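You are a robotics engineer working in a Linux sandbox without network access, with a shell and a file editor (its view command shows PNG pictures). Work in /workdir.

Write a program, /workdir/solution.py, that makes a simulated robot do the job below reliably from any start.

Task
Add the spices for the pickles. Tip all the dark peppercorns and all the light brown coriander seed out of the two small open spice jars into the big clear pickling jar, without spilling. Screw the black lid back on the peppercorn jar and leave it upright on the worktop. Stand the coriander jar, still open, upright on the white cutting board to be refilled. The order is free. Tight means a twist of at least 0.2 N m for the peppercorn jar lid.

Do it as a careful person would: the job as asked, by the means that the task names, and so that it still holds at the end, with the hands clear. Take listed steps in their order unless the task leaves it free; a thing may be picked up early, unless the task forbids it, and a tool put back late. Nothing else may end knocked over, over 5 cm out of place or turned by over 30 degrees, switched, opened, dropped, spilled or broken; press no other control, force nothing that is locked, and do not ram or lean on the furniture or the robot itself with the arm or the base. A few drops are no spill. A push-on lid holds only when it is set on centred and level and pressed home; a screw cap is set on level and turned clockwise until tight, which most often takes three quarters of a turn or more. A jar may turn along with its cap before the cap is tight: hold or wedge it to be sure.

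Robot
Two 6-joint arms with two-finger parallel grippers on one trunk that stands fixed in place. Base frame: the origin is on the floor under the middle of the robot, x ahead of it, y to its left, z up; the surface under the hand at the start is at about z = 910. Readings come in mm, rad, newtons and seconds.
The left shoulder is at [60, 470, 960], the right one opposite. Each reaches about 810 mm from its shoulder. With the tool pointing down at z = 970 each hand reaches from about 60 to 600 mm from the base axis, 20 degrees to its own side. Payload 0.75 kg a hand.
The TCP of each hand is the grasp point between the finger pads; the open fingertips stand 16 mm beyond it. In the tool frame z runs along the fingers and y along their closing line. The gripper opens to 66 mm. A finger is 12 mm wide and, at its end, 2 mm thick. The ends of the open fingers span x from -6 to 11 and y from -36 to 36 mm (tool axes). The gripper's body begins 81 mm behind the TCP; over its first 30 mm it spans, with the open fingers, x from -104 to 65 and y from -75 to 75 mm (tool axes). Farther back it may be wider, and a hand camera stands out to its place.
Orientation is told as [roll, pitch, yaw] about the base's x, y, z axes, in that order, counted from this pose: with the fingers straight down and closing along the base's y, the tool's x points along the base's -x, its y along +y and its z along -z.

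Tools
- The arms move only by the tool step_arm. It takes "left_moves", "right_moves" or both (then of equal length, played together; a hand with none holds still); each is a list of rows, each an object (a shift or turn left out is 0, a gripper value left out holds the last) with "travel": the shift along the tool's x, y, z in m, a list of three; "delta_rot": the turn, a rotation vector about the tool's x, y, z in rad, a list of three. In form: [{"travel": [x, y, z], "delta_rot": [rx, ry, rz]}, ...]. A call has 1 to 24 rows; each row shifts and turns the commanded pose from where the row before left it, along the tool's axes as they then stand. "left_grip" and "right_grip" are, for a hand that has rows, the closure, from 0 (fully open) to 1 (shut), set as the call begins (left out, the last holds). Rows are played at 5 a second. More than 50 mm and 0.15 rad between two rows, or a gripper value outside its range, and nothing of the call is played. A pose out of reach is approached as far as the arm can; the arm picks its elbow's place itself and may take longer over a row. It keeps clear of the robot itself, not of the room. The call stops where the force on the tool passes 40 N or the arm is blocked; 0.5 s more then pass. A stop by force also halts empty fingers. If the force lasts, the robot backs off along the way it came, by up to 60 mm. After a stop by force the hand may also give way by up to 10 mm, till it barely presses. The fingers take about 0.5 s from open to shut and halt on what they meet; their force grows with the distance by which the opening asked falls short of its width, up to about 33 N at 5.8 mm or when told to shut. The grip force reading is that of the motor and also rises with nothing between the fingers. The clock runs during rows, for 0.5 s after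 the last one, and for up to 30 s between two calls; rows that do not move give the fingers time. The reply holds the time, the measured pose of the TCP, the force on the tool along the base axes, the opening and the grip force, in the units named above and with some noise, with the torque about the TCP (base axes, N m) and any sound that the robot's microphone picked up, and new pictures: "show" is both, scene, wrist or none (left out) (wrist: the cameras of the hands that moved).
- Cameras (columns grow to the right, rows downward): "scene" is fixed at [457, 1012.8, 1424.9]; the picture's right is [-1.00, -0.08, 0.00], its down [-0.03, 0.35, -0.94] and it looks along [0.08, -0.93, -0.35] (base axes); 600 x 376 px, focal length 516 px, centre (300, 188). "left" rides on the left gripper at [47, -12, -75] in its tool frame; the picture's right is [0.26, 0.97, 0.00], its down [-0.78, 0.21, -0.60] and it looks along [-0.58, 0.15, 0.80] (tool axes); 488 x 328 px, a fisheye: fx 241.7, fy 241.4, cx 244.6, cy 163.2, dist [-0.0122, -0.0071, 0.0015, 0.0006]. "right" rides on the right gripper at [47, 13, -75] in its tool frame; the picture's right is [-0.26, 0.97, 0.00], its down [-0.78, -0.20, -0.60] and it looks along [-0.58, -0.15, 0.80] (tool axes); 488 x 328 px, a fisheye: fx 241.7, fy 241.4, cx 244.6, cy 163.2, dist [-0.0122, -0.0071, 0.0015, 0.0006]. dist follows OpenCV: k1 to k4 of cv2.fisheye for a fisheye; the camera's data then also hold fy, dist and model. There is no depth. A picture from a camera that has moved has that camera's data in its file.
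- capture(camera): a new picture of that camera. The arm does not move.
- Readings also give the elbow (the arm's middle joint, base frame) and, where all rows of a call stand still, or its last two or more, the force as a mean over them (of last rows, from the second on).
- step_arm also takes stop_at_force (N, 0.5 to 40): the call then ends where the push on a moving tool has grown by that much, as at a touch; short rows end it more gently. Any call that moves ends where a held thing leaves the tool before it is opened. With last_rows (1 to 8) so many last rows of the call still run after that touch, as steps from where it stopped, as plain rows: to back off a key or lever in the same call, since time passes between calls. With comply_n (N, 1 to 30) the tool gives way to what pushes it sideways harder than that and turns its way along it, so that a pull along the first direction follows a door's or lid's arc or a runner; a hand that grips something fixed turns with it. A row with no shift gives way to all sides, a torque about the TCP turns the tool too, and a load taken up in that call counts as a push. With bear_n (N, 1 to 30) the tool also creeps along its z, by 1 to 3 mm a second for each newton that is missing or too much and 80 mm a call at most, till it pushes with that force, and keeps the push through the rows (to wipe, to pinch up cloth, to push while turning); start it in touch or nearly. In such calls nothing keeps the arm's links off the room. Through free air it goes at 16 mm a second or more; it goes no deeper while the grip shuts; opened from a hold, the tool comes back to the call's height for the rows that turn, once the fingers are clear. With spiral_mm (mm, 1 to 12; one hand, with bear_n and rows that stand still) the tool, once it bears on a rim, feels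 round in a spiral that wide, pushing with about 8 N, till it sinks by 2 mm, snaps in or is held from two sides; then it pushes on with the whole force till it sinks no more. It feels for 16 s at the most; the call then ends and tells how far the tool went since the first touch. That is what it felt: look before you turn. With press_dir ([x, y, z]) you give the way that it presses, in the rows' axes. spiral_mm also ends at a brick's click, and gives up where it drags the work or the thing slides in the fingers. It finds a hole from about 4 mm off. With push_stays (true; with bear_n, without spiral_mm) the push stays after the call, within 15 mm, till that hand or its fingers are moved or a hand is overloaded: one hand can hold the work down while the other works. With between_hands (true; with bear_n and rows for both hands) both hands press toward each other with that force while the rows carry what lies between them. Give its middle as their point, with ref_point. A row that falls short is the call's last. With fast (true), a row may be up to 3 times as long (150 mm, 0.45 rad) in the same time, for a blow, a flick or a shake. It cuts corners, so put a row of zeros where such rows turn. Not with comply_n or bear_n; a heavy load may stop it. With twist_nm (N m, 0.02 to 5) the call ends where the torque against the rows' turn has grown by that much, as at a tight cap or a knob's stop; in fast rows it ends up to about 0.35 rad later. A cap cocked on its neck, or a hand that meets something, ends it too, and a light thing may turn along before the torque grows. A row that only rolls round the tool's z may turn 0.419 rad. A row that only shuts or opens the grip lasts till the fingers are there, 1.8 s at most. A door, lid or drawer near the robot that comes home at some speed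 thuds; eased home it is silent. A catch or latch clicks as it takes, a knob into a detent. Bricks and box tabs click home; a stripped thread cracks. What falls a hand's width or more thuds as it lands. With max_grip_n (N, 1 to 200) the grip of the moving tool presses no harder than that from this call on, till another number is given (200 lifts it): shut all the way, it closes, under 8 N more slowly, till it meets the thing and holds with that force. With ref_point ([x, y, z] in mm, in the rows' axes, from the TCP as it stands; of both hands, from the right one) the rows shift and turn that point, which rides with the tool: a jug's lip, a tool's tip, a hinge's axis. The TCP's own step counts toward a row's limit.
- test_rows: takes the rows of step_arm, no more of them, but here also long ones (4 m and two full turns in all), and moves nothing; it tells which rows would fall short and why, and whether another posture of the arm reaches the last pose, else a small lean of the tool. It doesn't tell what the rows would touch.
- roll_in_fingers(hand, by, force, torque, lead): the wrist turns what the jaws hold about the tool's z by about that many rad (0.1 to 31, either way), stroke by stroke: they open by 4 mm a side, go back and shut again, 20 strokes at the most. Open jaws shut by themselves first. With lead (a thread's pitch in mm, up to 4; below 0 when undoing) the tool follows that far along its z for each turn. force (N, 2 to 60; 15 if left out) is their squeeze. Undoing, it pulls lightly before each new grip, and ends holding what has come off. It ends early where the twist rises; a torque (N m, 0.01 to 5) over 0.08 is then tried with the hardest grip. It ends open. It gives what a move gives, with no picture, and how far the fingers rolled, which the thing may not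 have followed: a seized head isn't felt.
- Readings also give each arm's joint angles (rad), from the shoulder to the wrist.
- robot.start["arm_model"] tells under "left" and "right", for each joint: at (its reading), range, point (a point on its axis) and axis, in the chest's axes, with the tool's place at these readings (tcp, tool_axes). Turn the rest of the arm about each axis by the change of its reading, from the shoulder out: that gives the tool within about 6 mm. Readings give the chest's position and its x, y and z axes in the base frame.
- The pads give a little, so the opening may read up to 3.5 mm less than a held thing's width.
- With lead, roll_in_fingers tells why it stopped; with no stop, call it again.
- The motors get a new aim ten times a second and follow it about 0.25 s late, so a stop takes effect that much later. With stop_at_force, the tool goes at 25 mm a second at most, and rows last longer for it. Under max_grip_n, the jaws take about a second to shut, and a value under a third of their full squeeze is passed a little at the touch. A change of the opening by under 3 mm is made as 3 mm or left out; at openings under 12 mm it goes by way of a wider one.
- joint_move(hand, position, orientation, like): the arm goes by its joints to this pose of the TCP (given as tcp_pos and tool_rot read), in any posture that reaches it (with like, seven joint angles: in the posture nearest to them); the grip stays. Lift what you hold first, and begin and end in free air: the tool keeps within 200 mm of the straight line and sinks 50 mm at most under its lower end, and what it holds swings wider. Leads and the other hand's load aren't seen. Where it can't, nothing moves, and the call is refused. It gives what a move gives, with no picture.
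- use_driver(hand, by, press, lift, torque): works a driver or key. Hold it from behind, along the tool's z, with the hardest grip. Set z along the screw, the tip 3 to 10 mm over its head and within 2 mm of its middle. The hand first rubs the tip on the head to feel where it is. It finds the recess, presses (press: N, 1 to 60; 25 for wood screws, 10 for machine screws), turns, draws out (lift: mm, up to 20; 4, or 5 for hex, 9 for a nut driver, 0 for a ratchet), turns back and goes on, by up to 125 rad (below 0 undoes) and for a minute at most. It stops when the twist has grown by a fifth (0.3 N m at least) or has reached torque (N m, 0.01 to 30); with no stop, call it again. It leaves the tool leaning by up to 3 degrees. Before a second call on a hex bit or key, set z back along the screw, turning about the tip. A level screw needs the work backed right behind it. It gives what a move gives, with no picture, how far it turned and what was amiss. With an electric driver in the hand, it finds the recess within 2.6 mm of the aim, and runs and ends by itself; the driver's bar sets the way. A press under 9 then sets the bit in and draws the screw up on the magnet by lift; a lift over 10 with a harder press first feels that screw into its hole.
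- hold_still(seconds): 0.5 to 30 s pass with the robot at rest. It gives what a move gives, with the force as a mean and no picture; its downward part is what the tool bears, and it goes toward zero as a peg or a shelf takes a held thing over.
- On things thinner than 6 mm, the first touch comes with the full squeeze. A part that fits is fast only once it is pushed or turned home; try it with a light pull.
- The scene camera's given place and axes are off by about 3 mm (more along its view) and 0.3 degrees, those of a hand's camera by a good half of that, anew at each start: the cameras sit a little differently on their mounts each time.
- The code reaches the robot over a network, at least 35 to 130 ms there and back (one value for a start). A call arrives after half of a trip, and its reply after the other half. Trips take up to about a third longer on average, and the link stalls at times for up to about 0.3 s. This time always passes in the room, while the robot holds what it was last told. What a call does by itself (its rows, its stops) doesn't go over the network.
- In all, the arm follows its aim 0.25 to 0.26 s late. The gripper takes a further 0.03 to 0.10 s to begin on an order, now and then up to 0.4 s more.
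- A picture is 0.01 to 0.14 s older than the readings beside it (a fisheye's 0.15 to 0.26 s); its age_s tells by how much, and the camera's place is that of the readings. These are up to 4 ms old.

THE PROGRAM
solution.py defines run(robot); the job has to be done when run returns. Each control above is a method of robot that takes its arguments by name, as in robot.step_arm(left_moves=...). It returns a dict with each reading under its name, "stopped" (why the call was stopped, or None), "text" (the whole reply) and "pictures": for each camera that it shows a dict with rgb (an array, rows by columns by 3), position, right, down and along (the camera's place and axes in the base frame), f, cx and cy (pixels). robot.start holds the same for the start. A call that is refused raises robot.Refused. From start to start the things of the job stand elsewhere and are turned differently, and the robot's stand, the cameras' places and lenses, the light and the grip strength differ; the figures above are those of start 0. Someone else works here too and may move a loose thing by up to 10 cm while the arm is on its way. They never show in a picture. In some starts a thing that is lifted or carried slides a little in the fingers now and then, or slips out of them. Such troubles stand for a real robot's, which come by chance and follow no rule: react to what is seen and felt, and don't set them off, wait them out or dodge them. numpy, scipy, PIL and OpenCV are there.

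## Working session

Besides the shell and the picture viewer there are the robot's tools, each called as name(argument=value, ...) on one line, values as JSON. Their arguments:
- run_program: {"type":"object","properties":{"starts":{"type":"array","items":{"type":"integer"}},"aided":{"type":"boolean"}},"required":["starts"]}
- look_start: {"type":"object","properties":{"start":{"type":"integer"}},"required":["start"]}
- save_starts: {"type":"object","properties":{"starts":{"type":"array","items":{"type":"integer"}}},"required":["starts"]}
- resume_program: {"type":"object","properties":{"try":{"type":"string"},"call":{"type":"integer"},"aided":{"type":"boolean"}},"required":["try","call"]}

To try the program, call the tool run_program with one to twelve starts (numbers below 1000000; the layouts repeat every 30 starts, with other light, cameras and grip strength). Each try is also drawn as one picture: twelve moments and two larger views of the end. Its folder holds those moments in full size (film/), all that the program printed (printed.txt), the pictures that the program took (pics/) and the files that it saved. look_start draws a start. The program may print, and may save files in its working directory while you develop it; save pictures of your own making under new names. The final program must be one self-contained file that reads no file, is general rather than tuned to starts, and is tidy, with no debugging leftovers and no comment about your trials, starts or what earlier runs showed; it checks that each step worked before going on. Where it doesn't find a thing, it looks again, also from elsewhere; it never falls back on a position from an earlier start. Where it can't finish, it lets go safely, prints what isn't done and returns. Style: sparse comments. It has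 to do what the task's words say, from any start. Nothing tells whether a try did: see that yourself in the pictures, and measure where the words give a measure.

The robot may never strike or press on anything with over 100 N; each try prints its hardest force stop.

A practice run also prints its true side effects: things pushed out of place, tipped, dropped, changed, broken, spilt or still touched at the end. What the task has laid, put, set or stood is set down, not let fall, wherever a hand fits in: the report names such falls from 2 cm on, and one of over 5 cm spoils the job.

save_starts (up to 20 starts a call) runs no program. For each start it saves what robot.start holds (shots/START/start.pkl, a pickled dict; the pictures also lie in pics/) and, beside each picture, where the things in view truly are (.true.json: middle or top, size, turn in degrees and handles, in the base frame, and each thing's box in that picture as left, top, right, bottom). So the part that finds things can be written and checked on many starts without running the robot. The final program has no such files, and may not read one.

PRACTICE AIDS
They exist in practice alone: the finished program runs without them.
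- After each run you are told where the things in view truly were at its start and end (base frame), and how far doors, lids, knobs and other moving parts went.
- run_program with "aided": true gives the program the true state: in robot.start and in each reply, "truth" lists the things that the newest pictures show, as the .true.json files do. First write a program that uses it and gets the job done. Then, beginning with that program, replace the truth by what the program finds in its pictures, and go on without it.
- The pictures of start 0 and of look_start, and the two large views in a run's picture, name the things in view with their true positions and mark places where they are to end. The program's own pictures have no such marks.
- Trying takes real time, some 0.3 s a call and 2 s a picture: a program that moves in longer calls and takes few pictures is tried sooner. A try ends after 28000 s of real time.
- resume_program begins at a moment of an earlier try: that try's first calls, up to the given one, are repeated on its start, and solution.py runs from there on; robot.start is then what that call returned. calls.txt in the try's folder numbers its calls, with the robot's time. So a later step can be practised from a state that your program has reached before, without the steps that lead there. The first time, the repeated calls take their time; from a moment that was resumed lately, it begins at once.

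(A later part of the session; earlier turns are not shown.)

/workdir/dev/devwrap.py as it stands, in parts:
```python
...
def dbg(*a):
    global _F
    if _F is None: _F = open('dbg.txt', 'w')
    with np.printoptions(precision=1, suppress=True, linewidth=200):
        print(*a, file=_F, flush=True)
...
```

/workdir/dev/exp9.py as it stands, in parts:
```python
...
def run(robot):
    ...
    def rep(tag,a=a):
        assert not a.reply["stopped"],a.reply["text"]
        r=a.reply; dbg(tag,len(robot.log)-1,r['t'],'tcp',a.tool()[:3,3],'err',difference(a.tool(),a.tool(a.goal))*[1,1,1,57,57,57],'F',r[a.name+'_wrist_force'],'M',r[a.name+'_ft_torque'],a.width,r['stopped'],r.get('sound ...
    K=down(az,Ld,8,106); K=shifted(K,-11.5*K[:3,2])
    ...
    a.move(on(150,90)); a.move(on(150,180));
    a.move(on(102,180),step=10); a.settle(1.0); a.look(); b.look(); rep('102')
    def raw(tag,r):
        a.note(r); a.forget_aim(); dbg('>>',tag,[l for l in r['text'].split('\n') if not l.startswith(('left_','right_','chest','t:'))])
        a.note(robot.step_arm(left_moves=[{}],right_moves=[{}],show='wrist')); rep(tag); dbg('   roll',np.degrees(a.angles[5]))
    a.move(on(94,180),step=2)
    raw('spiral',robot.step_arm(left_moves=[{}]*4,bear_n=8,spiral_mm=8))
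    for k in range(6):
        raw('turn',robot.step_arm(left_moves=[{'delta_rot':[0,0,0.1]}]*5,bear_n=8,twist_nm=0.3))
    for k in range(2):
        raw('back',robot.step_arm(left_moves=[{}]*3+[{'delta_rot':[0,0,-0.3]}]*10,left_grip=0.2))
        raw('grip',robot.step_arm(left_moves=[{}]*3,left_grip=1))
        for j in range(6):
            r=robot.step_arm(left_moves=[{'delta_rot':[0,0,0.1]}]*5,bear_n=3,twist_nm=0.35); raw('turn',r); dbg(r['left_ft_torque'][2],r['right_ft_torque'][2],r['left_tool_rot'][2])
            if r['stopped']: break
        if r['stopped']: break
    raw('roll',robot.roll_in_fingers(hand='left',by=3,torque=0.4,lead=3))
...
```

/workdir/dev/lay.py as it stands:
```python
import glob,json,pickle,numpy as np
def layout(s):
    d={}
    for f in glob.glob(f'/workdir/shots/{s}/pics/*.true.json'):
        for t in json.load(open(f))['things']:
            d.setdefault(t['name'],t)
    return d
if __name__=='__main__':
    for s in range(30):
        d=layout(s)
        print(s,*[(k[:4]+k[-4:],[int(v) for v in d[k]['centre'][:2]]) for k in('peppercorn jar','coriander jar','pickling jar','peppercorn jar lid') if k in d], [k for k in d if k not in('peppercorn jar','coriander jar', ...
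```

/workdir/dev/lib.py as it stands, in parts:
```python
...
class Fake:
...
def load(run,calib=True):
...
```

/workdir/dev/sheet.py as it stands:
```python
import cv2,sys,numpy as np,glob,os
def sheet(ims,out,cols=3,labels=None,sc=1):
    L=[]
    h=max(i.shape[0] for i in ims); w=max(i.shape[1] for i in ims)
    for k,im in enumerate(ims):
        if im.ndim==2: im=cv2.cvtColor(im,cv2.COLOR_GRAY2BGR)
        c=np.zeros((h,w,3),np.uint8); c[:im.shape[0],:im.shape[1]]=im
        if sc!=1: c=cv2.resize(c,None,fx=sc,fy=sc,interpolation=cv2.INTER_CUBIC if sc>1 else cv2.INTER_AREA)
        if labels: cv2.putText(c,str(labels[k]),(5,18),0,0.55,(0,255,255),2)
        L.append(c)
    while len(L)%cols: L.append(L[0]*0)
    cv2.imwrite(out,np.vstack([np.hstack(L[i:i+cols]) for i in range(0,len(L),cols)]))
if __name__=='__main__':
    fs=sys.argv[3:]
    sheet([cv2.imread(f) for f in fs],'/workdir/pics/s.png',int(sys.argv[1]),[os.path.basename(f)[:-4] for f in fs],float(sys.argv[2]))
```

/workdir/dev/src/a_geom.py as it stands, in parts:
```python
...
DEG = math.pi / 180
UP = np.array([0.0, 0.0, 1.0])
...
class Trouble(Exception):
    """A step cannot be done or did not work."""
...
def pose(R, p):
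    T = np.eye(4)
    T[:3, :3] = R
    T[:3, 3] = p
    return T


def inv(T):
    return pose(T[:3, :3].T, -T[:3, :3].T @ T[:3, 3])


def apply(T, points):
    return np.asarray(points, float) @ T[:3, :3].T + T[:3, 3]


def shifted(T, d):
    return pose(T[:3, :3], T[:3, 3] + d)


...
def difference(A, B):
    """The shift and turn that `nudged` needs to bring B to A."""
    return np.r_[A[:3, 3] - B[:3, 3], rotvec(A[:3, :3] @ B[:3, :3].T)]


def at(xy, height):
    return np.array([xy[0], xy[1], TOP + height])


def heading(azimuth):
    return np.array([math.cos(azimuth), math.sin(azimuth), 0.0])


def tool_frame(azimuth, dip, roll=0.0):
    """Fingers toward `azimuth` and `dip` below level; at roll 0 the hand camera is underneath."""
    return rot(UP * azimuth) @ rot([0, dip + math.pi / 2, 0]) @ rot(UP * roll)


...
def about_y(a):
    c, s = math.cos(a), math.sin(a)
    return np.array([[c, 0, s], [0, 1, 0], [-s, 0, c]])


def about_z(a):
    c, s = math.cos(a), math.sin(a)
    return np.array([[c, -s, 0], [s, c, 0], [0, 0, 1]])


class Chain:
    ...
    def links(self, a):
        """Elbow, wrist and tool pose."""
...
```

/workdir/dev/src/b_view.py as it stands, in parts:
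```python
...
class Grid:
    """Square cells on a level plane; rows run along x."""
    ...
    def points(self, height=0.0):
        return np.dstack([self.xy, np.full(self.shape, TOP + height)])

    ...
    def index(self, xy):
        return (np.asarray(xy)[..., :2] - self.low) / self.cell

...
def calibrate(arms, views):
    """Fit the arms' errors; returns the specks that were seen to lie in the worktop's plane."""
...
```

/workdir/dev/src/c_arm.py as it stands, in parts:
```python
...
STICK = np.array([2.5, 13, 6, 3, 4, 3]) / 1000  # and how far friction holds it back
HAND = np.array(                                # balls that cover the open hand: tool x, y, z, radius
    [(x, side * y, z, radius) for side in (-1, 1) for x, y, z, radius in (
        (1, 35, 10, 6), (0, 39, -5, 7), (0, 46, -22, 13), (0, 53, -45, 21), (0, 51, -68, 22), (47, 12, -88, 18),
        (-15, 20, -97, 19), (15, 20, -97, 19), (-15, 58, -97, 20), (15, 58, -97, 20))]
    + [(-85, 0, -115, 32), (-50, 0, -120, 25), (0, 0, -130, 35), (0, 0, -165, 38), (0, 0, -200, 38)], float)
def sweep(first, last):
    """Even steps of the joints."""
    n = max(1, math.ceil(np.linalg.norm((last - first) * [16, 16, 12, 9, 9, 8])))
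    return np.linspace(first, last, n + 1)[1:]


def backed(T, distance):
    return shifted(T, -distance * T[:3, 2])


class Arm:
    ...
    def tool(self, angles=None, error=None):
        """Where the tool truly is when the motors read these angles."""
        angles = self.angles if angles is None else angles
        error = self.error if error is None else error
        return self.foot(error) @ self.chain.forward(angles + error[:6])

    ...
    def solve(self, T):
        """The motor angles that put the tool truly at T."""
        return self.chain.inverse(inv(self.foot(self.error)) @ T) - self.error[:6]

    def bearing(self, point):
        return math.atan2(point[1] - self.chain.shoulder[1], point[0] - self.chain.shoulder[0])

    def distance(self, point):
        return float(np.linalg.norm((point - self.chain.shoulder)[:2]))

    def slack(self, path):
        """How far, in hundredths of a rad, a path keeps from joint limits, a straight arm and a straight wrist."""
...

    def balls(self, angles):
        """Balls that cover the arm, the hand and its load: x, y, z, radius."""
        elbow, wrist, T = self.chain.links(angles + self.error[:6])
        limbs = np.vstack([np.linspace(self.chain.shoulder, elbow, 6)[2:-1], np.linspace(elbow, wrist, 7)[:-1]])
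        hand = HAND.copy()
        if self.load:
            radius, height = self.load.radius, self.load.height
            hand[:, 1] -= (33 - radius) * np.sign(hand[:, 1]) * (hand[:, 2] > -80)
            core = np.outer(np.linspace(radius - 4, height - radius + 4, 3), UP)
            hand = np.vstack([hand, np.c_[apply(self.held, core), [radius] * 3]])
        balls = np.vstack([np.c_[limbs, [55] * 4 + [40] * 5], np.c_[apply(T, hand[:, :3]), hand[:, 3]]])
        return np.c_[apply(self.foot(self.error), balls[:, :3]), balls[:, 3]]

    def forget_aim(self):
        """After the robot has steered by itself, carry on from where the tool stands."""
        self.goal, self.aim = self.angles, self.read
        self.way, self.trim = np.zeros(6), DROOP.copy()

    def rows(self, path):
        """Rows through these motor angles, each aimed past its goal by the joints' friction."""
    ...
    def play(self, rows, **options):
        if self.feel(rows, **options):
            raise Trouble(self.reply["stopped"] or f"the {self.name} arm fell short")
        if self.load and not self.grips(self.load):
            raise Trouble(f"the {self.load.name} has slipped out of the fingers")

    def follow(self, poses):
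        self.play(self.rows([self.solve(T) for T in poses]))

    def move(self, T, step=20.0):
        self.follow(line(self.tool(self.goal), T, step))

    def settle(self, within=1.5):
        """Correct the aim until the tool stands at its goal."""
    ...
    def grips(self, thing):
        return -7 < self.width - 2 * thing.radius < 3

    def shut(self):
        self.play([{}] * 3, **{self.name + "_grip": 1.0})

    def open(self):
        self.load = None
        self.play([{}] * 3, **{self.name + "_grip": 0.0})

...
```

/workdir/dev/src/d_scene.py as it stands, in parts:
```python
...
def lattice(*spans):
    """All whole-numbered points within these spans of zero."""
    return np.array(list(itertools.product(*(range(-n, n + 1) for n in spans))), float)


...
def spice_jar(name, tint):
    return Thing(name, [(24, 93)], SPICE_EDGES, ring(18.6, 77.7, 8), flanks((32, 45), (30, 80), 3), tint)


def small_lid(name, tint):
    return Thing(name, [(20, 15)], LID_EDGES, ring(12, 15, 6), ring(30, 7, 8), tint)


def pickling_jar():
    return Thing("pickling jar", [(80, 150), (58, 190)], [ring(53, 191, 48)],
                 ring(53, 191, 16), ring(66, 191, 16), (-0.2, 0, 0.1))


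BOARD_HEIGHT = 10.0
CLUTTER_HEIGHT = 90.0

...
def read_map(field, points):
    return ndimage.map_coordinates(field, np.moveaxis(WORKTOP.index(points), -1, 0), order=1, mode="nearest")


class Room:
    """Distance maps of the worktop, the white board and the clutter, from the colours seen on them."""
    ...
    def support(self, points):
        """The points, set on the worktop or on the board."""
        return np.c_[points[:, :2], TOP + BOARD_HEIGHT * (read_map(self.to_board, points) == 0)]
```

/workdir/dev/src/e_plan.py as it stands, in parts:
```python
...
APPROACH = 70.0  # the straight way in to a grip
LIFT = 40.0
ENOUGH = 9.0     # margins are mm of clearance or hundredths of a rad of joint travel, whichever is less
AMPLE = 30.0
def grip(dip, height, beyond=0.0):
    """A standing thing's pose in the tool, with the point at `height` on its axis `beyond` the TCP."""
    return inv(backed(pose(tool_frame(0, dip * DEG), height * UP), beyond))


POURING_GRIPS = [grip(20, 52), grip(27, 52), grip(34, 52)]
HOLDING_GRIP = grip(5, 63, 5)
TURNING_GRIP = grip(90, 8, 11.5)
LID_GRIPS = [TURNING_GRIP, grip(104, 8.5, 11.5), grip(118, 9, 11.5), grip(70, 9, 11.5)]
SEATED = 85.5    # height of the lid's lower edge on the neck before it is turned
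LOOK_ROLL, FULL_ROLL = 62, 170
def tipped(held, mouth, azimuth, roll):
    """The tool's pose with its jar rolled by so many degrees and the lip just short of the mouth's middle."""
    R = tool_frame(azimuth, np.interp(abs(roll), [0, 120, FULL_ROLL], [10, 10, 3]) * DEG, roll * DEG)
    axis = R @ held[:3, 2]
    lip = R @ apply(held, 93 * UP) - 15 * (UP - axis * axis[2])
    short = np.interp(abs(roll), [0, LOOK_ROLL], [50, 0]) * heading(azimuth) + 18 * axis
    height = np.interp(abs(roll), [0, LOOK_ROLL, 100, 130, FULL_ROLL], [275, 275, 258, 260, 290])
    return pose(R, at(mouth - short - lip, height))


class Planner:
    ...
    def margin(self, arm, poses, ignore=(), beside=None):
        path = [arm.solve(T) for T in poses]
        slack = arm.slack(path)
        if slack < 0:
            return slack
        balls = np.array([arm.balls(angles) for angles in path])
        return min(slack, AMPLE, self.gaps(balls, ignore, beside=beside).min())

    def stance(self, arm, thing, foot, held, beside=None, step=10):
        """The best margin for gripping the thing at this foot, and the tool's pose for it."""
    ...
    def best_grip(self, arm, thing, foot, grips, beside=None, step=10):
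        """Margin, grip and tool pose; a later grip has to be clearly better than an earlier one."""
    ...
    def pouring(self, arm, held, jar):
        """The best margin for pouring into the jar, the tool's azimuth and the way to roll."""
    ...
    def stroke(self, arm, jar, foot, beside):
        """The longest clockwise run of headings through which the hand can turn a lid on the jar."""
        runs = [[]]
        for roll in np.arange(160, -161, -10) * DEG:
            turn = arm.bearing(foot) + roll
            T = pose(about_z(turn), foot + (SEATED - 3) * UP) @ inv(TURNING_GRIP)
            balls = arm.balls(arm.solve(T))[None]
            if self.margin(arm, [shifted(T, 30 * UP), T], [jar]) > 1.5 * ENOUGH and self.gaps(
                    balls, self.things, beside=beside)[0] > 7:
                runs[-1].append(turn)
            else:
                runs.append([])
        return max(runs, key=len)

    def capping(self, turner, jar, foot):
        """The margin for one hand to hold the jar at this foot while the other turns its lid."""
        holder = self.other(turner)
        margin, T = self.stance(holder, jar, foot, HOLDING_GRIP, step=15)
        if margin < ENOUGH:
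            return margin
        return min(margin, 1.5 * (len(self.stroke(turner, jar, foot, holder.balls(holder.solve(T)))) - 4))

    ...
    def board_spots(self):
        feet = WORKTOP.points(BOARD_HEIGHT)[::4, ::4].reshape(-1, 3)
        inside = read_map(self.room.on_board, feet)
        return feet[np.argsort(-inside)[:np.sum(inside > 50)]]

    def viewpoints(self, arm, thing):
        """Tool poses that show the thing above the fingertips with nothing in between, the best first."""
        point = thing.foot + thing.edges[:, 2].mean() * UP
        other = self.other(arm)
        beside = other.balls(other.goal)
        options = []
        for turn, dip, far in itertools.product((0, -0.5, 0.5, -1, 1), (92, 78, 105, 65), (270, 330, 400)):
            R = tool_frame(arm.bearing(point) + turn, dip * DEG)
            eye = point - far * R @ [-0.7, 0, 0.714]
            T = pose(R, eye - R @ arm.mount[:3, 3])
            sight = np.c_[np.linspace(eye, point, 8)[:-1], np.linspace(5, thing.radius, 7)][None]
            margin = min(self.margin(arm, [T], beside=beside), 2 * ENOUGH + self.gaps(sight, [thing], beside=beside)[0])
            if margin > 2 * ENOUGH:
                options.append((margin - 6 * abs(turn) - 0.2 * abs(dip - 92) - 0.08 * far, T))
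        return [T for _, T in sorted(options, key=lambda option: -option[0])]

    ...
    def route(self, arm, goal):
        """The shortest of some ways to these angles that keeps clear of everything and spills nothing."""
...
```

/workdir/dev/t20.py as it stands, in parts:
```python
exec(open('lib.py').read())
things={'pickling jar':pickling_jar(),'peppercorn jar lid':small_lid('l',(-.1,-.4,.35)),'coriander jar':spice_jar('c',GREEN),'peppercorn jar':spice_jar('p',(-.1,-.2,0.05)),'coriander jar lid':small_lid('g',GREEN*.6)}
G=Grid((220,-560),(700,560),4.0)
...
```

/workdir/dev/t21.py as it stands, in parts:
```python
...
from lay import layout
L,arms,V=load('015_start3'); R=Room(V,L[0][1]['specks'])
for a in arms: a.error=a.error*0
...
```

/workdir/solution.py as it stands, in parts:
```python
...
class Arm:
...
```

```bash
cd /workdir/dev; sed -i 's/\[275, 275, 258, 260, 290\]/[275, 275, 262, 260, 291]/' src/e_plan.py
cat > src/f_job.py <<'E'


# ---------------------------------------------------------------- the job

SURVEY = [  # x, y to the arm's side, z, azimuth inward, dip, roll
    (380, 340, 1210, -30, 80, 120), (260, 550, 1320, 0, 60, 100), (440, 250, 1260, 10, 50, 120),
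    (360, 110, 1280, 40, 50, 120), (330, 250, 1320, -10, 50, 110), (220, 60, 1250, 60, 60, -110),
    (400, 210, 1250, 100, 50, -120), (350, 240, 1310, 80, 50, -120)]
FOUND = 0.12   # least score over a whole survey
SEEN = 0.2     # least score in one close view
TIGHT = 0.3    # N m


class Job:
    def __init__(self, robot):
        self.robot = robot
        self.arms = [Arm(robot, name) for name in ("left", "right")]
        self.big = pickling_jar()
        self.lid = small_lid("black lid", (-0.1, -0.4, 0.35))
        self.coriander = spice_jar("coriander jar", GREEN)
        self.pepper = spice_jar("peppercorn jar", (-0.1, -0.2, 0.05))
        self.things = [self.big, self.lid, self.coriander, self.pepper, small_lid("green lid", 0.6 * GREEN)]
        self.coriander.full = self.pepper.full = True
        self.plan = Planner(self.arms, self.things)
        self.specks = None

    # ---- seeing

    def survey(self):
        """Look the worktop over, calibrate the arms the first time, and find everything."""
        views = []
        for arm in self.arms:
            views.append(arm.look())
            for x, y, z, azimuth, dip, roll in SURVEY:
                R = tool_frame(-arm.side * azimuth * DEG, dip * DEG, arm.side * roll * DEG)
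                arm.play(arm.rows(sweep(arm.goal, arm.solve(pose(R, [x, arm.side * y, z])))))
                views.append(arm.look())
            arm.play(arm.rows(sweep(arm.goal, arm.chain.home)))
        if self.specks is None:
            self.specks = calibrate(self.arms, views)
        self.plan.room = Room(views, self.specks)
        for thing in self.things:
            thing.foot = None
        for thing in self.things:
            foot, score = self.search(thing, views, Grid((200, -700), (760, 600), 4.0))
            if score > FOUND:
                thing.foot = foot

    def search(self, thing, views, grid):
        """The free place on the grid that fits the thing best, and its score."""
        room = self.plan.room
        feet = room.support(grid.points().reshape(-1, 3))
        free = read_map(room.to_edge, feet) > 0
        for other in self.things:
            if other is not thing and other.foot is not None and all(arm.load is not other for arm in self.arms):
                free &= np.linalg.norm((feet - other.foot)[:, :2], axis=1) > 0.75 * (thing.radius + other.radius)
        feet = feet[free] if free.any() else feet
        foot = start = feet[np.argmax(thing.score(views, feet))]
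        for feet in (1.5 * lattice(2, 2, 1), 0.4 * lattice(3, 3, 2)):
            scores = thing.score(views, foot + feet)
            foot = foot + feet[np.argmax(scores)]
        return np.r_[foot[:2], start[2]], scores.max()

    def sight(self, thing, views, reaches=(12, 130)):
        """Whether the views show the thing near its last place; if so, that place is updated."""
        for reach in reaches:
            foot, score = self.search(thing, views, Grid(thing.foot[:2] - reach, thing.foot[:2] + reach, 2.0))
            if score > SEEN:
                thing.foot = foot
                return True
        return False

    def inspect(self, arm, thing):
        """Look at the thing from above, from further sides if need be."""
        if thing.foot is None:
            raise Trouble(f"the {thing.name} was not found")
        tried = []
        for T in self.plan.viewpoints(arm, thing):
            if len(tried) < 4 and all(np.linalg.norm(T[:3, 3] - place) > 90 for place in tried):
                tried.append(T[:3, 3])
                self.travel(arm, T)
                if self.sight(thing, [arm.look()]):
                    return
        raise Trouble(f"the {thing.name} is not seen standing where it was")

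    def refit(self, arm, view):
        """See how the load lies in the fingers now."""
        thing, T = arm.load, arm.tool(view.angles)
        for step, turn, spans in ((2.0, 4 * DEG, (7, 7, 4)), (0.5, 1.5 * DEG, (3, 3, 2))):
            changes = lattice(*spans) * [step, step, turn]
            fits = np.array([pose(about_y(a), [x, 0, z]) @ arm.held for x, z, a in changes])
            scores = thing.score([view], (T @ fits)[:, :3, 3], (T @ fits)[:, :3, 2], tint=0)
            best = np.argmax(scores - 0.001 * np.linalg.norm(changes * [1, 1, 1 / DEG], axis=1))
            if scores[best] < 0.1:
                return
            arm.held = fits[best]

    # ---- moving things

    def travel(self, arm, T):
        arm.play(arm.rows(self.plan.route(arm, arm.solve(T))))

    def park(self, arm):
        if np.abs(arm.goal - arm.chain.home).max() > 0.05:
            self.travel(arm, arm.tool(arm.chain.home))

    def take(self, arm, thing, grips):
        """Grip the thing where it stands, looking again at each stage of the way there."""
        other = self.plan.other(arm)
        if not other.load:
            self.park(other)
        self.inspect(arm, thing)
        for _ in range(5):
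            margin, held, T = self.plan.best_grip(arm, thing, thing.foot, grips, other.balls(other.goal))
            if margin < ENOUGH / 2:
                raise Trouble(f"the {arm.name} hand has no room at the {thing.name}")
            planned = thing.foot
            self.travel(arm, backed(T, APPROACH))
            arm.settle(2.5)
            if not self.sight(thing, [arm.look()]):
                self.inspect(arm, thing)
                continue
            if np.linalg.norm(thing.foot - planned) > 8:
                continue
            T = shifted(T, thing.foot - planned)
            planned = thing.foot
            arm.move(backed(T, APPROACH - 15))
            arm.move(T, 10)
            arm.settle()
            if self.sight(thing, [arm.look()], [8]) and np.linalg.norm(thing.foot - planned) < 5:
                arm.shut()
                if arm.grips(thing):
                    arm.load, arm.held = thing, held
                    self.refit(arm, arm.look())
                    return
                arm.open()
            arm.move(backed(T, APPROACH), 12)
        raise Trouble(f"the {thing.name} could not be gripped")

    def pick(self, arm, thing, grips):
        self.take(arm, thing, grips)
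        arm.move(shifted(arm.tool(arm.goal), LIFT * UP), 12)

    def let_go(self, arm):
        arm.open()
        arm.move(backed(arm.tool(arm.goal), APPROACH), 12)

    def put(self, arm, foot):
        """Set the load down upright at this foot and see that it stands there."""
        thing = arm.load
        margin, T = self.plan.stance(arm, thing, foot, arm.held)
        if margin < 0:
            raise Trouble(f"the {thing.name} cannot be set down there")
        place = T @ arm.held
        self.travel(arm, shifted(T, LIFT * UP))
        self.refit(arm, arm.look())
        T = place @ inv(arm.held)
        arm.move(shifted(T, 10 * UP), 12)
        arm.settle()
        arm.move(shifted(T, -2 * UP), 4)
        thing.foot = foot
        self.let_go(arm)
        if not self.sight(thing, [arm.look()], [15]):
            self.inspect(arm, thing)

    def carrier(self, thing):
        return next((arm for arm in self.arms if arm.load is thing), None)

    def put_where(self, arm, spots, suits):
        """Set the load on the first spot with plenty of margin for this and for `suits`, else on the best."""
        best = ENOUGH / 2, None
        for foot in spots:
            margin = suits(foot)
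            if margin > best[0]:
                margin = min(margin, self.plan.stance(arm, arm.load, foot, arm.held, step=20)[0])
            if margin > best[0]:
                best = margin, foot
            if best[0] > 2.2 * ENOUGH:
                break
        if best[1] is None:
            raise Trouble(f"there is no good place for the {arm.load.name}")
        self.put(arm, best[1])

    def bring(self, thing, grips, suits, near):
        """Unless the thing stands where it `suits`, move it to such a place, close to `near`."""
        arm = self.carrier(thing)
        if not arm:
            if thing.foot is None:
                raise Trouble(f"the {thing.name} was not found")
            if suits(thing.foot) >= ENOUGH:
                return
            arm = max(self.arms, key=lambda arm: self.plan.best_grip(arm, thing, thing.foot, grips)[0]
                      - 0.05 * arm.distance(thing.foot))
            self.pick(arm, thing, grips)
        self.put_where(arm, self.plan.spots(thing, near), suits)

    def fetch(self, arm, jar):
        """Get the jar into this hand; the other hand passes it over the worktop if it is out of reach."""
        if arm.load is not jar:
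            self.bring(jar, POURING_GRIPS, lambda foot: self.plan.best_grip(arm, jar, foot, POURING_GRIPS, step=20)[0],
                       at((300, 0), 0))
            self.pick(arm, jar, POURING_GRIPS)

    # ---- the steps

    def empty(self, jar):
        if self.big.foot is None or jar.foot is None:
            raise Trouble(f"the {jar.name} or the pickling jar was not found")
        arm = max(self.arms, key=lambda arm: 100 * min(ENOUGH, self.plan.pouring(arm, POURING_GRIPS[1], self.big)[0])
                  - 0.1 * arm.distance(jar.foot))
        self.fetch(arm, jar)
        self.pour(arm)

    def pour(self, arm):
        def roll(first, last, step):
            angles = np.linspace(first, last, 1 + math.ceil(abs(last - first) / step))[1:]
            arm.follow([tipped(arm.held, self.big.foot, azimuth, way * angle) for angle in angles])

        for _ in range(4):
            margin, azimuth, way = self.plan.pouring(arm, arm.held, self.big)
            if margin < 0:
                raise Trouble(f"the {arm.name} hand cannot reach the pickling jar")
            planned = self.big.foot
            self.travel(arm, tipped(arm.held, planned, azimuth, 0))
            roll(0, LOOK_ROLL, 7)
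            arm.settle(3)
            view = arm.look()
            self.refit(arm, view)
            seen = self.sight(self.big, [view])
            if seen and np.linalg.norm(self.big.foot - planned) < 10:
                break
            moved, self.big.foot = self.big.foot, planned
            roll(LOOK_ROLL, 0, 7)
            self.big.foot = moved
            if not seen:
                self.inspect(self.plan.other(arm), self.big)
                self.park(self.plan.other(arm))
        else:
            raise Trouble("the pickling jar's mouth is not seen under the lip")
        roll(LOOK_ROLL, 72, 4)
        arm.settle(3)
        roll(72, FULL_ROLL, 2.5)
        for _ in range(2):
            roll(FULL_ROLL, FULL_ROLL - 16, 8)
            roll(FULL_ROLL - 16, FULL_ROLL, 8)
        arm.play([{}] * 4)
        self.refit(arm, arm.look())
        if (arm.tool() @ arm.held)[2, 2] > math.cos(135 * DEG):
            roll(FULL_ROLL, 0, 7)
            raise Trouble(f"the {arm.load.name} was not turned over far enough")
        arm.load.full = False
        roll(FULL_ROLL, 0, 8)

    def stand_on_board(self):
        jar, spots = self.coriander, self.plan.board_spots()
        arm = min(self.arms, key=lambda arm: arm.distance(spots[0]))
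        self.fetch(arm, jar)
        self.put_where(arm, spots, lambda foot: AMPLE)
        if read_map(self.plan.room.on_board, jar.foot[None])[0] < 35:
            raise Trouble("the coriander jar does not stand well within the board")

    def cap(self):
        jar, lid, plan = self.pepper, self.lid, self.plan
        if lid.foot is None:
            raise Trouble("the black lid was not found")
        turner = min(self.arms, key=lambda arm: arm.distance(lid.foot))
        holder = plan.other(turner)
        self.bring(jar, POURING_GRIPS, lambda foot: plan.capping(turner, jar, foot), at((280, 80 * turner.side), 0))
        beside = holder.balls(holder.solve(plan.stance(holder, jar, jar.foot, HOLDING_GRIP)[1]))
        self.bring(lid, LID_GRIPS, lambda foot: plan.stance(turner, lid, foot, TURNING_GRIP, beside, 20)[0], lid.foot)
        self.take(holder, jar, [HOLDING_GRIP])
        self.pick(turner, lid, [TURNING_GRIP])
        headings = plan.stroke(turner, jar, jar.foot, holder.balls(holder.goal))
        if len(headings) < 6:
            raise Trouble("the hand has no room to turn the lid")
        self.seat(turner, holder, headings[0])
        self.screw(turner, holder, headings)
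        self.let_go(turner)
        self.park(turner)
        holder.look()
        self.let_go(holder)
        holder.look()

    def seat(self, turner, holder, azimuth):
        """Set the lid level on the neck: by sight, and by feel if it comes to rest on the rim."""
        jar = self.pepper

        def over(height, aside=0.0):
            return pose(about_z(azimuth), jar.foot + height * UP + aside * heading(azimuth)) @ inv(turner.held)

        def height():
            return (turner.tool() @ turner.held)[2, 3] - jar.foot[2]

        for _ in range(3):
            self.travel(turner, over(150, -12))
            turner.settle()
            view = turner.look()
            self.refit(turner, view)
            self.sight(jar, [view], [6])
            turner.move(over(101), 8)
            turner.settle(0.8)
            turner.look()
            holder.look()
            turner.move(over(SEATED), 2)
            if height() > SEATED + 4:
                turner.feel([{}] * 4, bear_n=8, spiral_mm=6)
                turner.forget_aim()
            holder.look()
            if height() < SEATED + 3.5:
                return
            turner.move(shifted(turner.tool(), 40 * UP), 8)
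        raise Trouble("the lid does not go onto the neck")

    def screw(self, turner, holder, headings):
        """Turn the lid stroke by stroke until two strokes running end at the tight twist."""
        jar, lid = self.pepper, self.lid
        headings = headings[:20]
        centre = (turner.tool() @ turner.held)[:3, 3]

        def on_lid(azimuth, height):
            return pose(about_z(azimuth), at(centre, height)) @ inv(TURNING_GRIP)

        tight = 0
        for stroke in range(6):
            first = headings[0]
            if stroke:
                turner.open()
                turner.move(shifted(turner.tool(turner.goal), 22 * UP), 8)
                now = math.atan2(*(turner.tool(turner.goal) @ TURNING_GRIP)[1::-1, 0])
                back = (first - now) % (2 * math.pi)
                turner.follow([on_lid(first - back * k, SEATED + 19) for k in np.linspace(1, 0, 2 + int(back / 0.14))])
                turner.move(on_lid(first, SEATED - 2), 6)
                turner.settle(1.2)
                turner.shut()
                if not turner.grips(lid):
                    raise Trouble("the fingers have missed the lid")
                turner.load, turner.held = lid, TURNING_GRIP
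            step = 0.05 if tight else 0.12
            turns = np.arange(first, headings[-1], -step)[:24]
            stopped = turner.feel(turner.rows([turner.solve(on_lid(a, SEATED - 4)) for a in turns]), twist_nm=TIGHT)
            twist = abs(turner.reply[turner.name + "_ft_torque"][2])
            holder.look()
            tight = tight + 1 if stopped or twist > TIGHT + 0.1 else 0
            if tight == 2:
                return
        raise Trouble("the lid does not become tight")

    def do(self):
        self.survey()
        self.empty(self.coriander)
        self.stand_on_board()
        self.empty(self.pepper)
        self.cap()
        for arm in self.arms:
            self.park(arm)


def run(robot):
    Job(robot).do()
E
cat > trace.py <<'E'


TRUE={'black lid':'peppercorn jar lid','green lid':'coriander jar lid'}
_J=[None]
def _truth(name):
    for n,k,r in _J[0].robot.log[::-1]:
        for t in r.get('truth',[]) or []:
            if t['name']==TRUE.get(name,name): return t
def _at(): r=_J[0].robot; return '%d %.0fs'%(len(r.log)-1,r.log[-1][2]['t'])
def _nm(a): return a.name if hasattr(a,'name') else (np.round(a[:3,3]) if getattr(a,'shape',0)==(4,4) else a if isinstance(a,(np.ndarray,float,int)) and np.size(a)<4 else '')
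def _wrap(cls,name,post=None,pre=False):
    f=getattr(cls,name)
    def g(s,*a,**k):
        if cls is Job: _J[0]=s
        if pre: dbg(_at(),'>',name,*[_nm(x) for x in a])
        b=getattr(a[0],'held',None) if a else None
        r=f(s,*a,**k)
        if post: post(s,a,k,r,b)
        return r
    setattr(cls,name,g)
def _search(s,a,k,r,b):
    t=_truth(a[0].name); dbg(_at(),'   search',a[0].name,len(a[1]),a[2].shape[0],'%.2f'%r[1],r[0],'err',r[0][:2]-t['centre'][:2] if t else None,'tilt %s'%t['tilt'] if t and t['tilt'] else '')
def _refit(s,a,k,r,b):
    arm=a[0]; T=arm.tool(a[1].angles)@arm.held; t=_truth(arm.load.name); d=difference(arm.held,b)
    dbg(_at(),'   refit',arm.load.name,'%.2f'%arm.load.score([a[1]],T[:3,3],T[:3,2],tint=0)[0],'foot',d[:3],'%.1f'%(d[4]/DEG),'err',apply(T,arm.load.height/2*UP)-t['centre'],'tilt %.0f/%s'%(math.acos(min(1,T[2,2]))/DEG,t['tilt']),'w',arm.width)
def _feel(s,a,k,r,b):
    if r or 'twist_nm' in k or 'bear_n' in k or s.reply.get('sound'): dbg(_at(),'   FEEL',s.name,k,s.reply['stopped'],s.reply.get('sound'),'F',s.reply[s.name+'_wrist_force'],'Mz',s.reply['left_ft_torque'][2],s.reply['right_ft_torque'][2],'tcp',s.tool()[:3,3],'roll %.0f'%(s.angles[5]/DEG))
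def _settle(s,a,k,r,b):
    d=difference(s.tool(),s.tool(s.goal))
    if np.linalg.norm(d[:3])>1.5*(a[0] if a else 1.5): dbg(_at(),'   unsettled',d[:3])
for n in('inspect','take','put','pour','seat','screw','park','cap','empty','survey','stand_on_board'): _wrap(Job,n,pre=True)
_wrap(Job,'search',_search); _wrap(Job,'refit',_refit); _wrap(Arm,'feel',_feel); _wrap(Arm,'settle',_settle)
E
cat > t22.py <<'E'
# offline planner test with an ideal robot
exec(open('lib.py').read())
import traceback
from lay import layout
L,arms0,V=load('015_start3'); R0=Room(V,L[0][1]['specks']); st=L[0][2]
class V0: pass
def look(s): return V0
def feel(s,rows,**o):
    s.nrows+=len(rows)+2.5; s.angles=s.goal; s.read=s.aim
    if s.name+'_grip' in o: s.width=66 if o[s.name+'_grip']==0 else 41
    s.reply={s.name+'_ft_torque':[0,0,0],'stopped':None}
    return 'twist_nm' in o
Arm.look=look; Arm.feel=feel; Arm.nrows=0; Arm.grips=lambda s,t:True
Job.sight=lambda s,*a:True; Job.refit=lambda s,*a:None
for s in [int(a) for a in sys.argv[1:]]:
    d=layout(s); J=Job(Fake(st)); g=lambda n:at(d[n]['centre'],0)
    lid=g('peppercorn jar lid') if 'peppercorn jar lid' in d else g('coriander jar lid')+[25,200,0]
    R=Room.__new__(Room)
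    for k,v in R0.__dict__.items(): setattr(R,k,ndimage.shift(v,(lid[:2]-[380,120])/2,order=0,mode='nearest'))
    J.plan.room=R; J.survey=lambda:None
    J.big.foot,J.pepper.foot,J.coriander.foot,J.lid.foot,J.things[4].foot=g('pickling jar'),g('peppercorn jar'),g('coriander jar'),lid,lid-[25,200,0]
    out=[]
    def take(arm,th,grips,f=J.take):
        m,h,T=J.plan.best_grip(arm,th,th.foot,grips); out.append('%s:%s%.0f/m%.0f'%(arm.name[0],th.name[:3],math.degrees(math.atan2(-h[2,2],-h[0,2])),m)); f(arm,th,grips)
    def put(arm,foot,f=J.put): out.append('->(%d,%d)'%tuple(foot[:2])); f(arm,foot)
    def screw(a,b,h,f=J.screw): out.append('stroke%d'%len(h)); f(a,b,h)
    J.take,J.put,J.screw=take,put,screw; t0=time.time()
    try: J.do()
    except Trouble as e: out.append('!!'+str(e)+' '+'<'.join(f.name for f in traceback.extract_tb(e.__traceback__)[-2:0:-1]))
    print(s,'cpu%.0f t%.0f'%(time.time()-t0,sum(a.nrows for a in J.arms)/5),*out,flush=True)
E
(python3 t22.py $(seq 0 14) > /tmp/a 2>&1 & python3 t22.py $(seq 15 29) >/tmp/b 2>&1; wait; cat /tmp/a /tmp/b) | head -40
```

```text
0 cpu6 t165 r:cor20/m30 ->(656,-416) l:pep20/m30 ->(360,260) l:bla118/m14 ->(480,260) r:pep5/m11 l:bla90/m22 !!the hand has no room to turn the lid do
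1 cpu7 t174 r:cor20/m30 ->(600,-464) l:pep20/m30 ->(360,260) l:bla118/m30 ->(500,160) r:pep5/m11 l:bla90/m30 !!the hand has no room to turn the lid do
2 cpu5 t165 r:cor20/m30 ->(656,-416) l:pep20/m30 ->(360,260) l:bla118/m18 ->(480,240) r:pep5/m11 l:bla90/m24 !!the hand has no room to turn the lid do
3 cpu5 t168 r:cor20/m30 ->(632,-472) l:pep20/m30 ->(360,260) l:bla104/m18 ->(460,200) r:pep5/m11 l:bla90/m30 !!the hand has no room to turn the lid do
4 cpu4 t99 r:cor20/m30 ->(704,-416) l:pep20/m30 !!there is no good place for the peppercorn jar bring<cap<do
5 cpu4 t97 r:cor20/m30 ->(696,-368) l:pep20/m30 !!there is no good place for the peppercorn jar bring<cap<do
6 cpu9 t121 r:cor20/m30 ->(696,-568) r:pep20/m30 ->(500,80) r:bla118/m30 !!there is no good place for the black lid bring<cap<do
7 cpu5 t165 r:cor20/m30 ->(656,-416) l:pep20/m30 ->(360,260) l:bla118/m16 ->(480,200) r:pep5/m11 l:bla90/m25 !!the hand has no room to turn the lid do
8 cpu4 t98 r:cor20/m30 ->(592,-368) l:pep20/m30 !!there is no good place for the peppercorn jar bring<cap<do
9 cpu5 t99 r:cor20/m30 ->(600,-416) l:pep20/m30 !!there is no good place for the peppercorn jar bring<cap<do
10 cpu5 t160 r:cor20/m30 ->(380,20) l:cor20/m30 ->(380,20) r:cor20/m30 ->(680,-472) l:pep20/m30 !!there is no good place for the peppercorn jar bring<cap<do
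11 cpu6 t165 r:cor20/m30 ->(600,-464) l:pep20/m30 ->(360,260) l:bla90/m19 ->(460,160) r:pep5/m11 l:bla90/m30 !!the hand has no room to turn the lid do
12 cpu5 t168 r:cor20/m30 ->(656,-416) l:pep20/m30 ->(360,260) l:bla118/m13 ->(480,240) r:pep5/m11 l:bla90/m22 !!the hand has no room to turn the lid do
13 cpu6 t164 r:cor20/m30 ->(600,-464) l:pep20/m30 ->(360,260) l:bla90/m20 ->(460,200) r:pep5/m11 l:bla90/m30 !!the hand has no room to turn the lid do
14 cpu7 t208 l:cor20/m16 ->(320,60) r:cor20/m30 ->(656,-416) l:pep20/m30 ->(360,260) l:bla118/m8 ->(480,280) r:pep5/m11 l:bla90/m21 !!the hand has no room to turn the lid do
15 cpu6 t169 r:cor20/m30 ->(600,-464) l:pep20/m30 ->(360,260) l:bla90/m30 ->(460,200) r:pep5/m11 l:bla90/m30 !!the hand has no room to turn the lid do
16 cpu4 t99 r:cor20/m30 ->(640,-368) l:pep20/m30 !!there is no good place for the peppercorn jar bring<cap<do
17 cpu5 t163 r:cor20/m30 ->(656,-416) l:pep20/m30 ->(360,260) l:bla90/m20 ->(460,200) r:pep5/m11 l:bla90/m30 !!the hand has no room to turn the lid do
18 cpu4 t99 r:cor20/m30 ->(680,-472) l:pep20/m30 !!there is no good place for the peppercorn jar bring<cap<do
19 cpu4 t99 r:cor20/m30 ->(640,-368) l:pep20/m30 !!there is no good place for the peppercorn jar bring<cap<do
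20 cpu6 t165 r:cor20/m30 ->(600,-464) l:pep20/m30 ->(360,260) l:bla90/m30 ->(460,120) r:pep5/m11 l:bla90/m30 !!the hand has no room to turn the lid do
21 cpu6 t167 r:cor20/m30 ->(600,-464) l:pep20/m30 ->(360,260) l:bla90/m20 ->(460,160) r:pep5/m11 l:bla90/m30 !!the hand has no room to turn the lid do
22 cpu7 t171 r:cor20/m30 ->(600,-464) l:pep20/m30 ->(360,260) l:bla118/m28 ->(280,340) r:pep5/m11 l:bla90/m30 !!the hand has no room to turn the lid do
23 cpu0 t6 l:cor20/m-7 !!the left hand has no room at the coriander jar take<pick<bring<fetch<empty<do
24 cpu6 t170 r:cor20/m30 ->(600,-464) l:pep20/m30 ->(360,260) l:bla90/m23 ->(460,200) r:pep5/m11 l:bla90/m30 !!the hand has no room to turn the lid do
25 cpu5 t168 r:cor20/m30 ->(632,-472) l:pep20/m30 ->(360,260) l:bla104/m28 ->(480,220) r:pep5/m11 l:bla90/m29 !!the hand has no room to turn the lid do
26 cpu8 t146 r:cor20/m30 ->(592,-568) l:pep20/m30 ->(440,220) l:bla118/m30 ->(280,280) r:pep5/m2 !!the right hand has no room at the peppercorn jar take<cap<do
27 cpu5 t126 r:cor20/m14 ->(380,40) r:cor20/m30 ->(680,-472) l:pep20/m30 !!there is no good place for the peppercorn jar bring<cap<do
28 cpu1 t14 l:cor20/m15 !!the left arm has no clear way travel<pour<empty<do
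29 cpu6 t161 r:cor20/m30 ->(600,-464) l:pep20/m30 ->(360,260) l:bla90/m30 ->(460,200) r:pep5/m11 l:bla90/m30 !!the hand has no room to turn the lid do
```

```bash
cd /workdir/dev; cat > t23.py <<'E'
exec(open('t22.py').read().split('for s in [int')[0])
J=Job(Fake(st)); P=J.plan; P.room=R0; l,r=J.arms; jar=J.pepper
for S in ((300,-100),(300,0),(300,100),(300,200),(360,160),(360,260)):
    f=at(S,0); print(S,[(t,round(r.slack([r.solve(x) for x in (backed(T,70),T)]))) for t in range(-75,76,15) for T in [pose(about_z(r.bearing(f)+t*DEG),f)@inv(HOLDING_GRIP)]])
f=at((300,100),0); m,T=P.stance(r,jar,f,HOLDING_GRIP); B=r.balls(r.solve(T)); print(m,np.degrees(r.solve(T)),math.degrees(math.atan2(T[1,2],T[0,2])))
for roll in range(160,-161,-20):
    T=pose(about_z(l.bearing(f)+roll*DEG),f+82.5*UP)@inv(TURNING_GRIP); A=l.balls(l.solve(T))
    D=np.linalg.norm(A[:,None,:3]-B[:,:3],axis=-1)-A[:,None,3]-B[:,3]; i,j=np.unravel_index(D.argmin(),D.shape)
    print(roll,round(math.degrees(l.solve(T)[5])),round(P.margin(l,[shifted(T,30*UP),T],[jar])),round(D.min()),HAND[i-9],HAND[j-9])
E
python3 t23.py | head -40
```

```text
(300, -100) [(-75, 40), (-60, 59), (-45, 56), (-30, 40), (-15, 19), (0, -9), (15, 19), (30, 40), (45, 55), (60, 59), (75, 40)]
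(300, 0) [(-75, 42), (-60, 61), (-45, 69), (-30, 50), (-15, 24), (0, -9), (15, 24), (30, 50), (45, 69), (60, 61), (75, 42)]
(300, 100) [(-75, -10), (-60, 34), (-45, 51), (-30, 63), (-15, 32), (0, -9), (15, 32), (30, 63), (45, 51), (60, 34), (75, -10)]
(300, 200) [(-75, -11), (-60, -11), (-45, 15), (-30, 35), (-15, 41), (0, -9), (15, 41), (30, 35), (45, 15), (60, -11), (75, -11)]
(360, 160) [(-75, -11), (-60, -10), (-45, 23), (-30, 40), (-15, 43), (0, -100), (15, 43), (30, 40), (45, 23), (60, -10), (75, -11)]
(360, 260) [(-75, -11), (-60, -11), (-45, -11), (-30, -10), (-15, 8), (0, -100), (15, 8), (30, -10), (45, -11), (60, -11), (75, -11)]
30.0 [  76.45   42.16   88.63 -135.82   44.37  148.02] 47.166345822082455
160 -160 26 19 [ 1. 35. 10.  6.] [  0.  46. -22.  13.]
140 -140 30 14 [ 1. 35. 10.  6.] [  0.  46. -22.  13.]
120 -120 30 15 [ 1. 35. 10.  6.] [  0.  46. -22.  13.]
100 -100 30 16 [  1. -35.  10.   6.] [  0. -39.  -5.   7.]
80 -80 30 13 [  1. -35.  10.   6.] [  0. -46. -22.  13.]
60 -60 30 15 [  1. -35.  10.   6.] [  0. -46. -22.  13.]
40 -40 30 16 [ 15. -58. -97.  20.] [ -85.    0. -115.   32.]
20 -20 30 8 [  0. -53. -45.  21.] [ -85.    0. -115.   32.]
0 0 30 10 [  0. -53. -45.  21.] [ -85.    0. -115.   32.]
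-20 20 30 18 [  1. -35.  10.   6.] [  0.  46. -22.  13.]
-40 40 30 13 [  1. -35.  10.   6.] [  0.  46. -22.  13.]
-60 60 30 6 [ -85.    0. -115.   32.] [ -85.    0. -115.   32.]
-80 80 30 1 [ -85.    0. -115.   32.] [ -85.    0. -115.   32.]
-100 100 30 13 [ -85.    0. -115.   32.] [ -85.    0. -115.   32.]
-120 120 30 15 [ 1. 35. 10.  6.] [  0. -46. -22.  13.]
-140 140 30 16 [-15.  58. -97.  20.] [ -85.    0. -115.   32.]
-160 160 26 8 [  0.  53. -45.  21.] [ -85.    0. -115.   32.]
```

```bash
cd /workdir/dev; python3 - <<'E'
s=open('src/c_arm.py').read()
i=s.index('    def balls(self, angles):'); j=s.index('    def forget_aim')
s=s[:i]+'''    def balls(self, angles, width=OPEN):
        """Balls that cover the arm and the hand: x, y, z, radius."""
        elbow, wrist, T = self.chain.links(angles + self.error[:6])
        hand = HAND[:, :3] - np.outer(np.sign(HAND[:, 1]) * (HAND[:, 2] > -80), [0, (OPEN - width) / 2, 0])
        centres = np.vstack([self.chain.shoulder + np.outer([0.4, 0.6, 0.8], elbow - self.chain.shoulder),
                             elbow + np.outer(np.arange(6) / 6, wrist - elbow), apply(T, hand)])
        return np.c_[apply(self.foot(self.error), centres), np.r_[[55] * 4, [40] * 5, HAND[:, 3]]]

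    def bulk(self, angles=None):
        """The same with the fingers as they are, and with the load."""
        angles = self.goal if angles is None else angles
        if not self.load:
            return self.balls(angles, self.width)
        radius, height = self.load.radius, self.load.height
        core = apply(self.tool(angles) @ self.held, np.outer(np.linspace(radius - 4, height - radius + 4, 3), UP))
        return np.vstack([self.balls(angles, self.width), np.c_[core, [radius] * 3]])

'''+s[j:]
s=s.replace("HAND = np.array( ","OPEN = 66.0\nHAND = np.array( ")
open('src/c_arm.py','w').write(s)
s=open('src/e_plan.py').read()
s=s.replace("other.balls(other.goal)","other.bulk()")
s=s.replace('''        other = self.other(arm)
        beside = other.bulk()
''','''        beside = self.other(arm).bulk()
''')
s=s.replace('''            balls = np.array([arm.balls(angles) for angles in path])
            gaps = self.gaps(balls, floor''','''            balls = np.array([arm.bulk(angles) for angles in path])
            gaps = self.gaps(balls, floor''')
s=s.replace("balls = arm.balls(arm.solve(T))[None]","balls = arm.balls(arm.solve(T), 48)[None]").replace("beside=beside)[0] > 7:","beside=beside)[0] > 9:")
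s=s.replace("holder.balls(holder.solve(T))","holder.balls(holder.solve(T), 46)")
s=s.replace("HOLDING_GRIP = grip","MOVING_GRIPS = POURING_GRIPS + [grip(45, 55), grip(56, 56)]\nHOLDING_GRIP = grip")
open('src/e_plan.py','w').write(s)
s=open('src/d_scene.py').read().replace("CLUTTER_HEIGHT = 90.0","CLUTTER_HEIGHT = 75.0"); open('src/d_scene.py','w').write(s)
s=open('src/f_job.py').read()
s=s.replace("other.balls(other.goal)","other.bulk()").replace("holder.balls(holder.goal)","holder.balls(holder.goal, holder.width)")
s=s.replace("def bring(self, thing, grips, suits, near):","def bring(self, thing, grips, suits, near, first):")
s=s.replace('''            arm = max(self.arms, key=lambda arm: self.plan.best_grip(arm, thing, thing.foot, grips)[0]
                      - 0.05 * arm.distance(thing.foot))
''','''            arm = max((first, self.plan.other(first)),
                      key=lambda arm: min(ENOUGH, self.plan.best_grip(arm, thing, thing.foot, grips)[0]))
''')
s=s.replace('''            self.bring(jar, POURING_GRIPS, lambda foot: self.plan.best_grip(arm, jar, foot, POURING_GRIPS, step=20)[0],
                       at((300, 0), 0))''','''            self.bring(jar, MOVING_GRIPS, lambda foot: self.plan.best_grip(arm, jar, foot, POURING_GRIPS)[0],
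                       at((300, 0), 0), self.plan.other(arm))''')
s=s.replace("self.bring(jar, POURING_GRIPS, lambda foot: plan.capping(turner, jar, foot), at((280, 80 * turner.side), 0))","self.bring(jar, MOVING_GRIPS, lambda foot: plan.capping(turner, jar, foot),\n                   at((280, 80 * turner.side), 0), turner)")
s=s.replace("TURNING_GRIP, beside, 20)[0], lid.foot)","TURNING_GRIP, beside, 20)[0],\n                   lid.foot, turner)")
open('src/f_job.py','w').write(s)
E
sed -i "s/s.width=66 if o\[s.name+'_grip'\]==0 else 41/s.width=66 if o[s.name+'_grip']==0 else 44/" t22.py
(python3 t22.py $(seq 0 14) > /tmp/a 2>&1 & python3 t22.py $(seq 15 29) >/tmp/b 2>&1; wait; cat /tmp/a /tmp/b) | head -40
```

```text
0 cpu6 t212 r:cor20/m30 ->(656,-416) l:pep20/m30 ->(340,260) l:bla118/m10 ->(460,260) r:pep5/m12 l:bla90/m25 stroke23
1 cpu1 t116 r:cor20/m30 ->(600,-464) l:pep20/m30 ->(280,200) l:bla104/m2 !!the left hand has no room at the black lid take<pick<bring<cap<do
2 cpu1 t190 r:cor20/m30 ->(656,-416) l:pep20/m30 ->(320,60) r:pep5/m30 l:bla90/m14 stroke22
3 cpu1 t116 r:cor20/m30 ->(632,-472) l:pep20/m30 ->(340,200) l:bla90/m-1 !!the left hand has no room at the black lid take<pick<bring<cap<do
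4 cpu4 t99 r:cor20/m30 ->(704,-416) l:pep20/m30 !!there is no good place for the peppercorn jar bring<cap<do
5 cpu4 t98 r:cor20/m30 ->(696,-368) l:pep20/m30 !!there is no good place for the peppercorn jar bring<cap<do
6 cpu4 t120 r:cor20/m30 ->(696,-568) r:pep20/m30 ->(380,100) r:bla118/m6 !!there is no good place for the black lid bring<cap<do
7 cpu5 t209 r:cor20/m30 ->(656,-416) l:pep20/m30 ->(340,260) l:bla90/m20 ->(440,240) r:pep5/m12 l:bla90/m30 stroke23
8 cpu4 t98 r:cor20/m30 ->(592,-368) l:pep20/m30 !!there is no good place for the peppercorn jar bring<cap<do
9 cpu1 t210 r:cor20/m30 ->(600,-416) l:pep20/m30 ->(280,260) l:bla90/m10 ->(380,220) r:pep5/m21 l:bla90/m29 stroke23
10 cpu2 t280 r:cor20/m30 ->(380,20) l:cor20/m30 ->(380,20) r:cor20/m30 ->(680,-472) l:pep20/m30 ->(380,200) l:bla118/m8 ->(480,220) r:pep5/m30 l:bla90/m30 stroke24
11 cpu1 t223 r:cor20/m30 ->(600,-464) l:pep20/m30 ->(280,200) l:bla90/m19 ->(380,160) r:pep5/m30 l:bla90/m30 stroke22
12 cpu6 t213 r:cor20/m30 ->(656,-416) l:pep20/m30 ->(340,260) l:bla118/m10 ->(460,240) r:pep5/m12 l:bla90/m23 stroke23
13 cpu2 t222 r:cor20/m30 ->(600,-464) l:pep20/m30 ->(280,200) l:bla90/m16 ->(400,180) r:pep5/m30 l:bla90/m29 stroke22
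14 cpu5 t265 l:cor20/m16 ->(320,60) r:cor20/m30 ->(656,-416) l:pep20/m30 ->(320,60) l:bla118/m28 ->(340,180) r:pep5/m30 l:bla90/m20 stroke13
15 cpu2 t228 r:cor20/m30 ->(600,-464) l:pep20/m30 ->(280,200) l:bla90/m20 ->(380,160) r:pep5/m30 l:bla90/m29 stroke22
16 cpu4 t99 r:cor20/m30 ->(640,-368) l:pep20/m30 !!there is no good place for the peppercorn jar bring<cap<do
17 cpu5 t209 r:cor20/m30 ->(656,-416) l:pep20/m30 ->(340,260) l:bla90/m21 ->(460,180) r:pep5/m12 l:bla90/m30 stroke23
18 cpu1 t116 r:cor20/m30 ->(680,-472) l:pep20/m30 ->(380,200) l:bla104/m2 !!the left hand has no room at the black lid take<pick<bring<cap<do
19 cpu4 t99 r:cor20/m30 ->(640,-368) l:pep20/m30 !!there is no good place for the peppercorn jar bring<cap<do
20 cpu1 t217 r:cor20/m30 ->(600,-464) l:pep20/m30 ->(280,200) l:bla90/m20 ->(380,140) r:pep5/m30 l:bla90/m30 stroke22
21 cpu1 t225 r:cor20/m30 ->(600,-464) l:pep20/m30 ->(280,200) l:bla90/m20 ->(380,160) r:pep5/m30 l:bla90/m30 stroke22
22 cpu1 t117 r:cor20/m30 ->(600,-464) l:pep20/m30 ->(280,200) l:bla104/m-1 !!the left hand has no room at the black lid take<pick<bring<cap<do
23 cpu0 t5 r:cor45/m0 !!the right hand has no room at the coriander jar take<pick<bring<fetch<empty<do
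24 cpu1 t198 r:cor20/m30 ->(600,-464) l:pep20/m30 ->(280,40) r:pep5/m30 l:bla90/m23 stroke22
25 cpu2 t214 r:cor20/m30 ->(632,-472) l:pep20/m30 ->(340,200) l:bla118/m10 ->(460,200) r:pep5/m30 l:bla90/m23 stroke23
26 cpu2 t129 r:cor20/m30 ->(592,-568) l:pep20/m30 ->(280,100) l:bla118/m9 ->(380,140) !!the left arm has no clear way travel<put<put<put_where<bring<cap<do
27 cpu1 t214 r:cor20/m14 ->(680,-472) l:pep20/m30 ->(380,200) l:bla90/m20 ->(480,120) r:pep5/m30 l:bla90/m25 stroke24
28 cpu1 t14 l:cor20/m15 !!the left arm has no clear way travel<pour<empty<do
29 cpu1 t202 r:cor20/m30 ->(600,-464) l:pep20/m30 ->(280,40) r:pep5/m30 l:bla90/m30 stroke22
```

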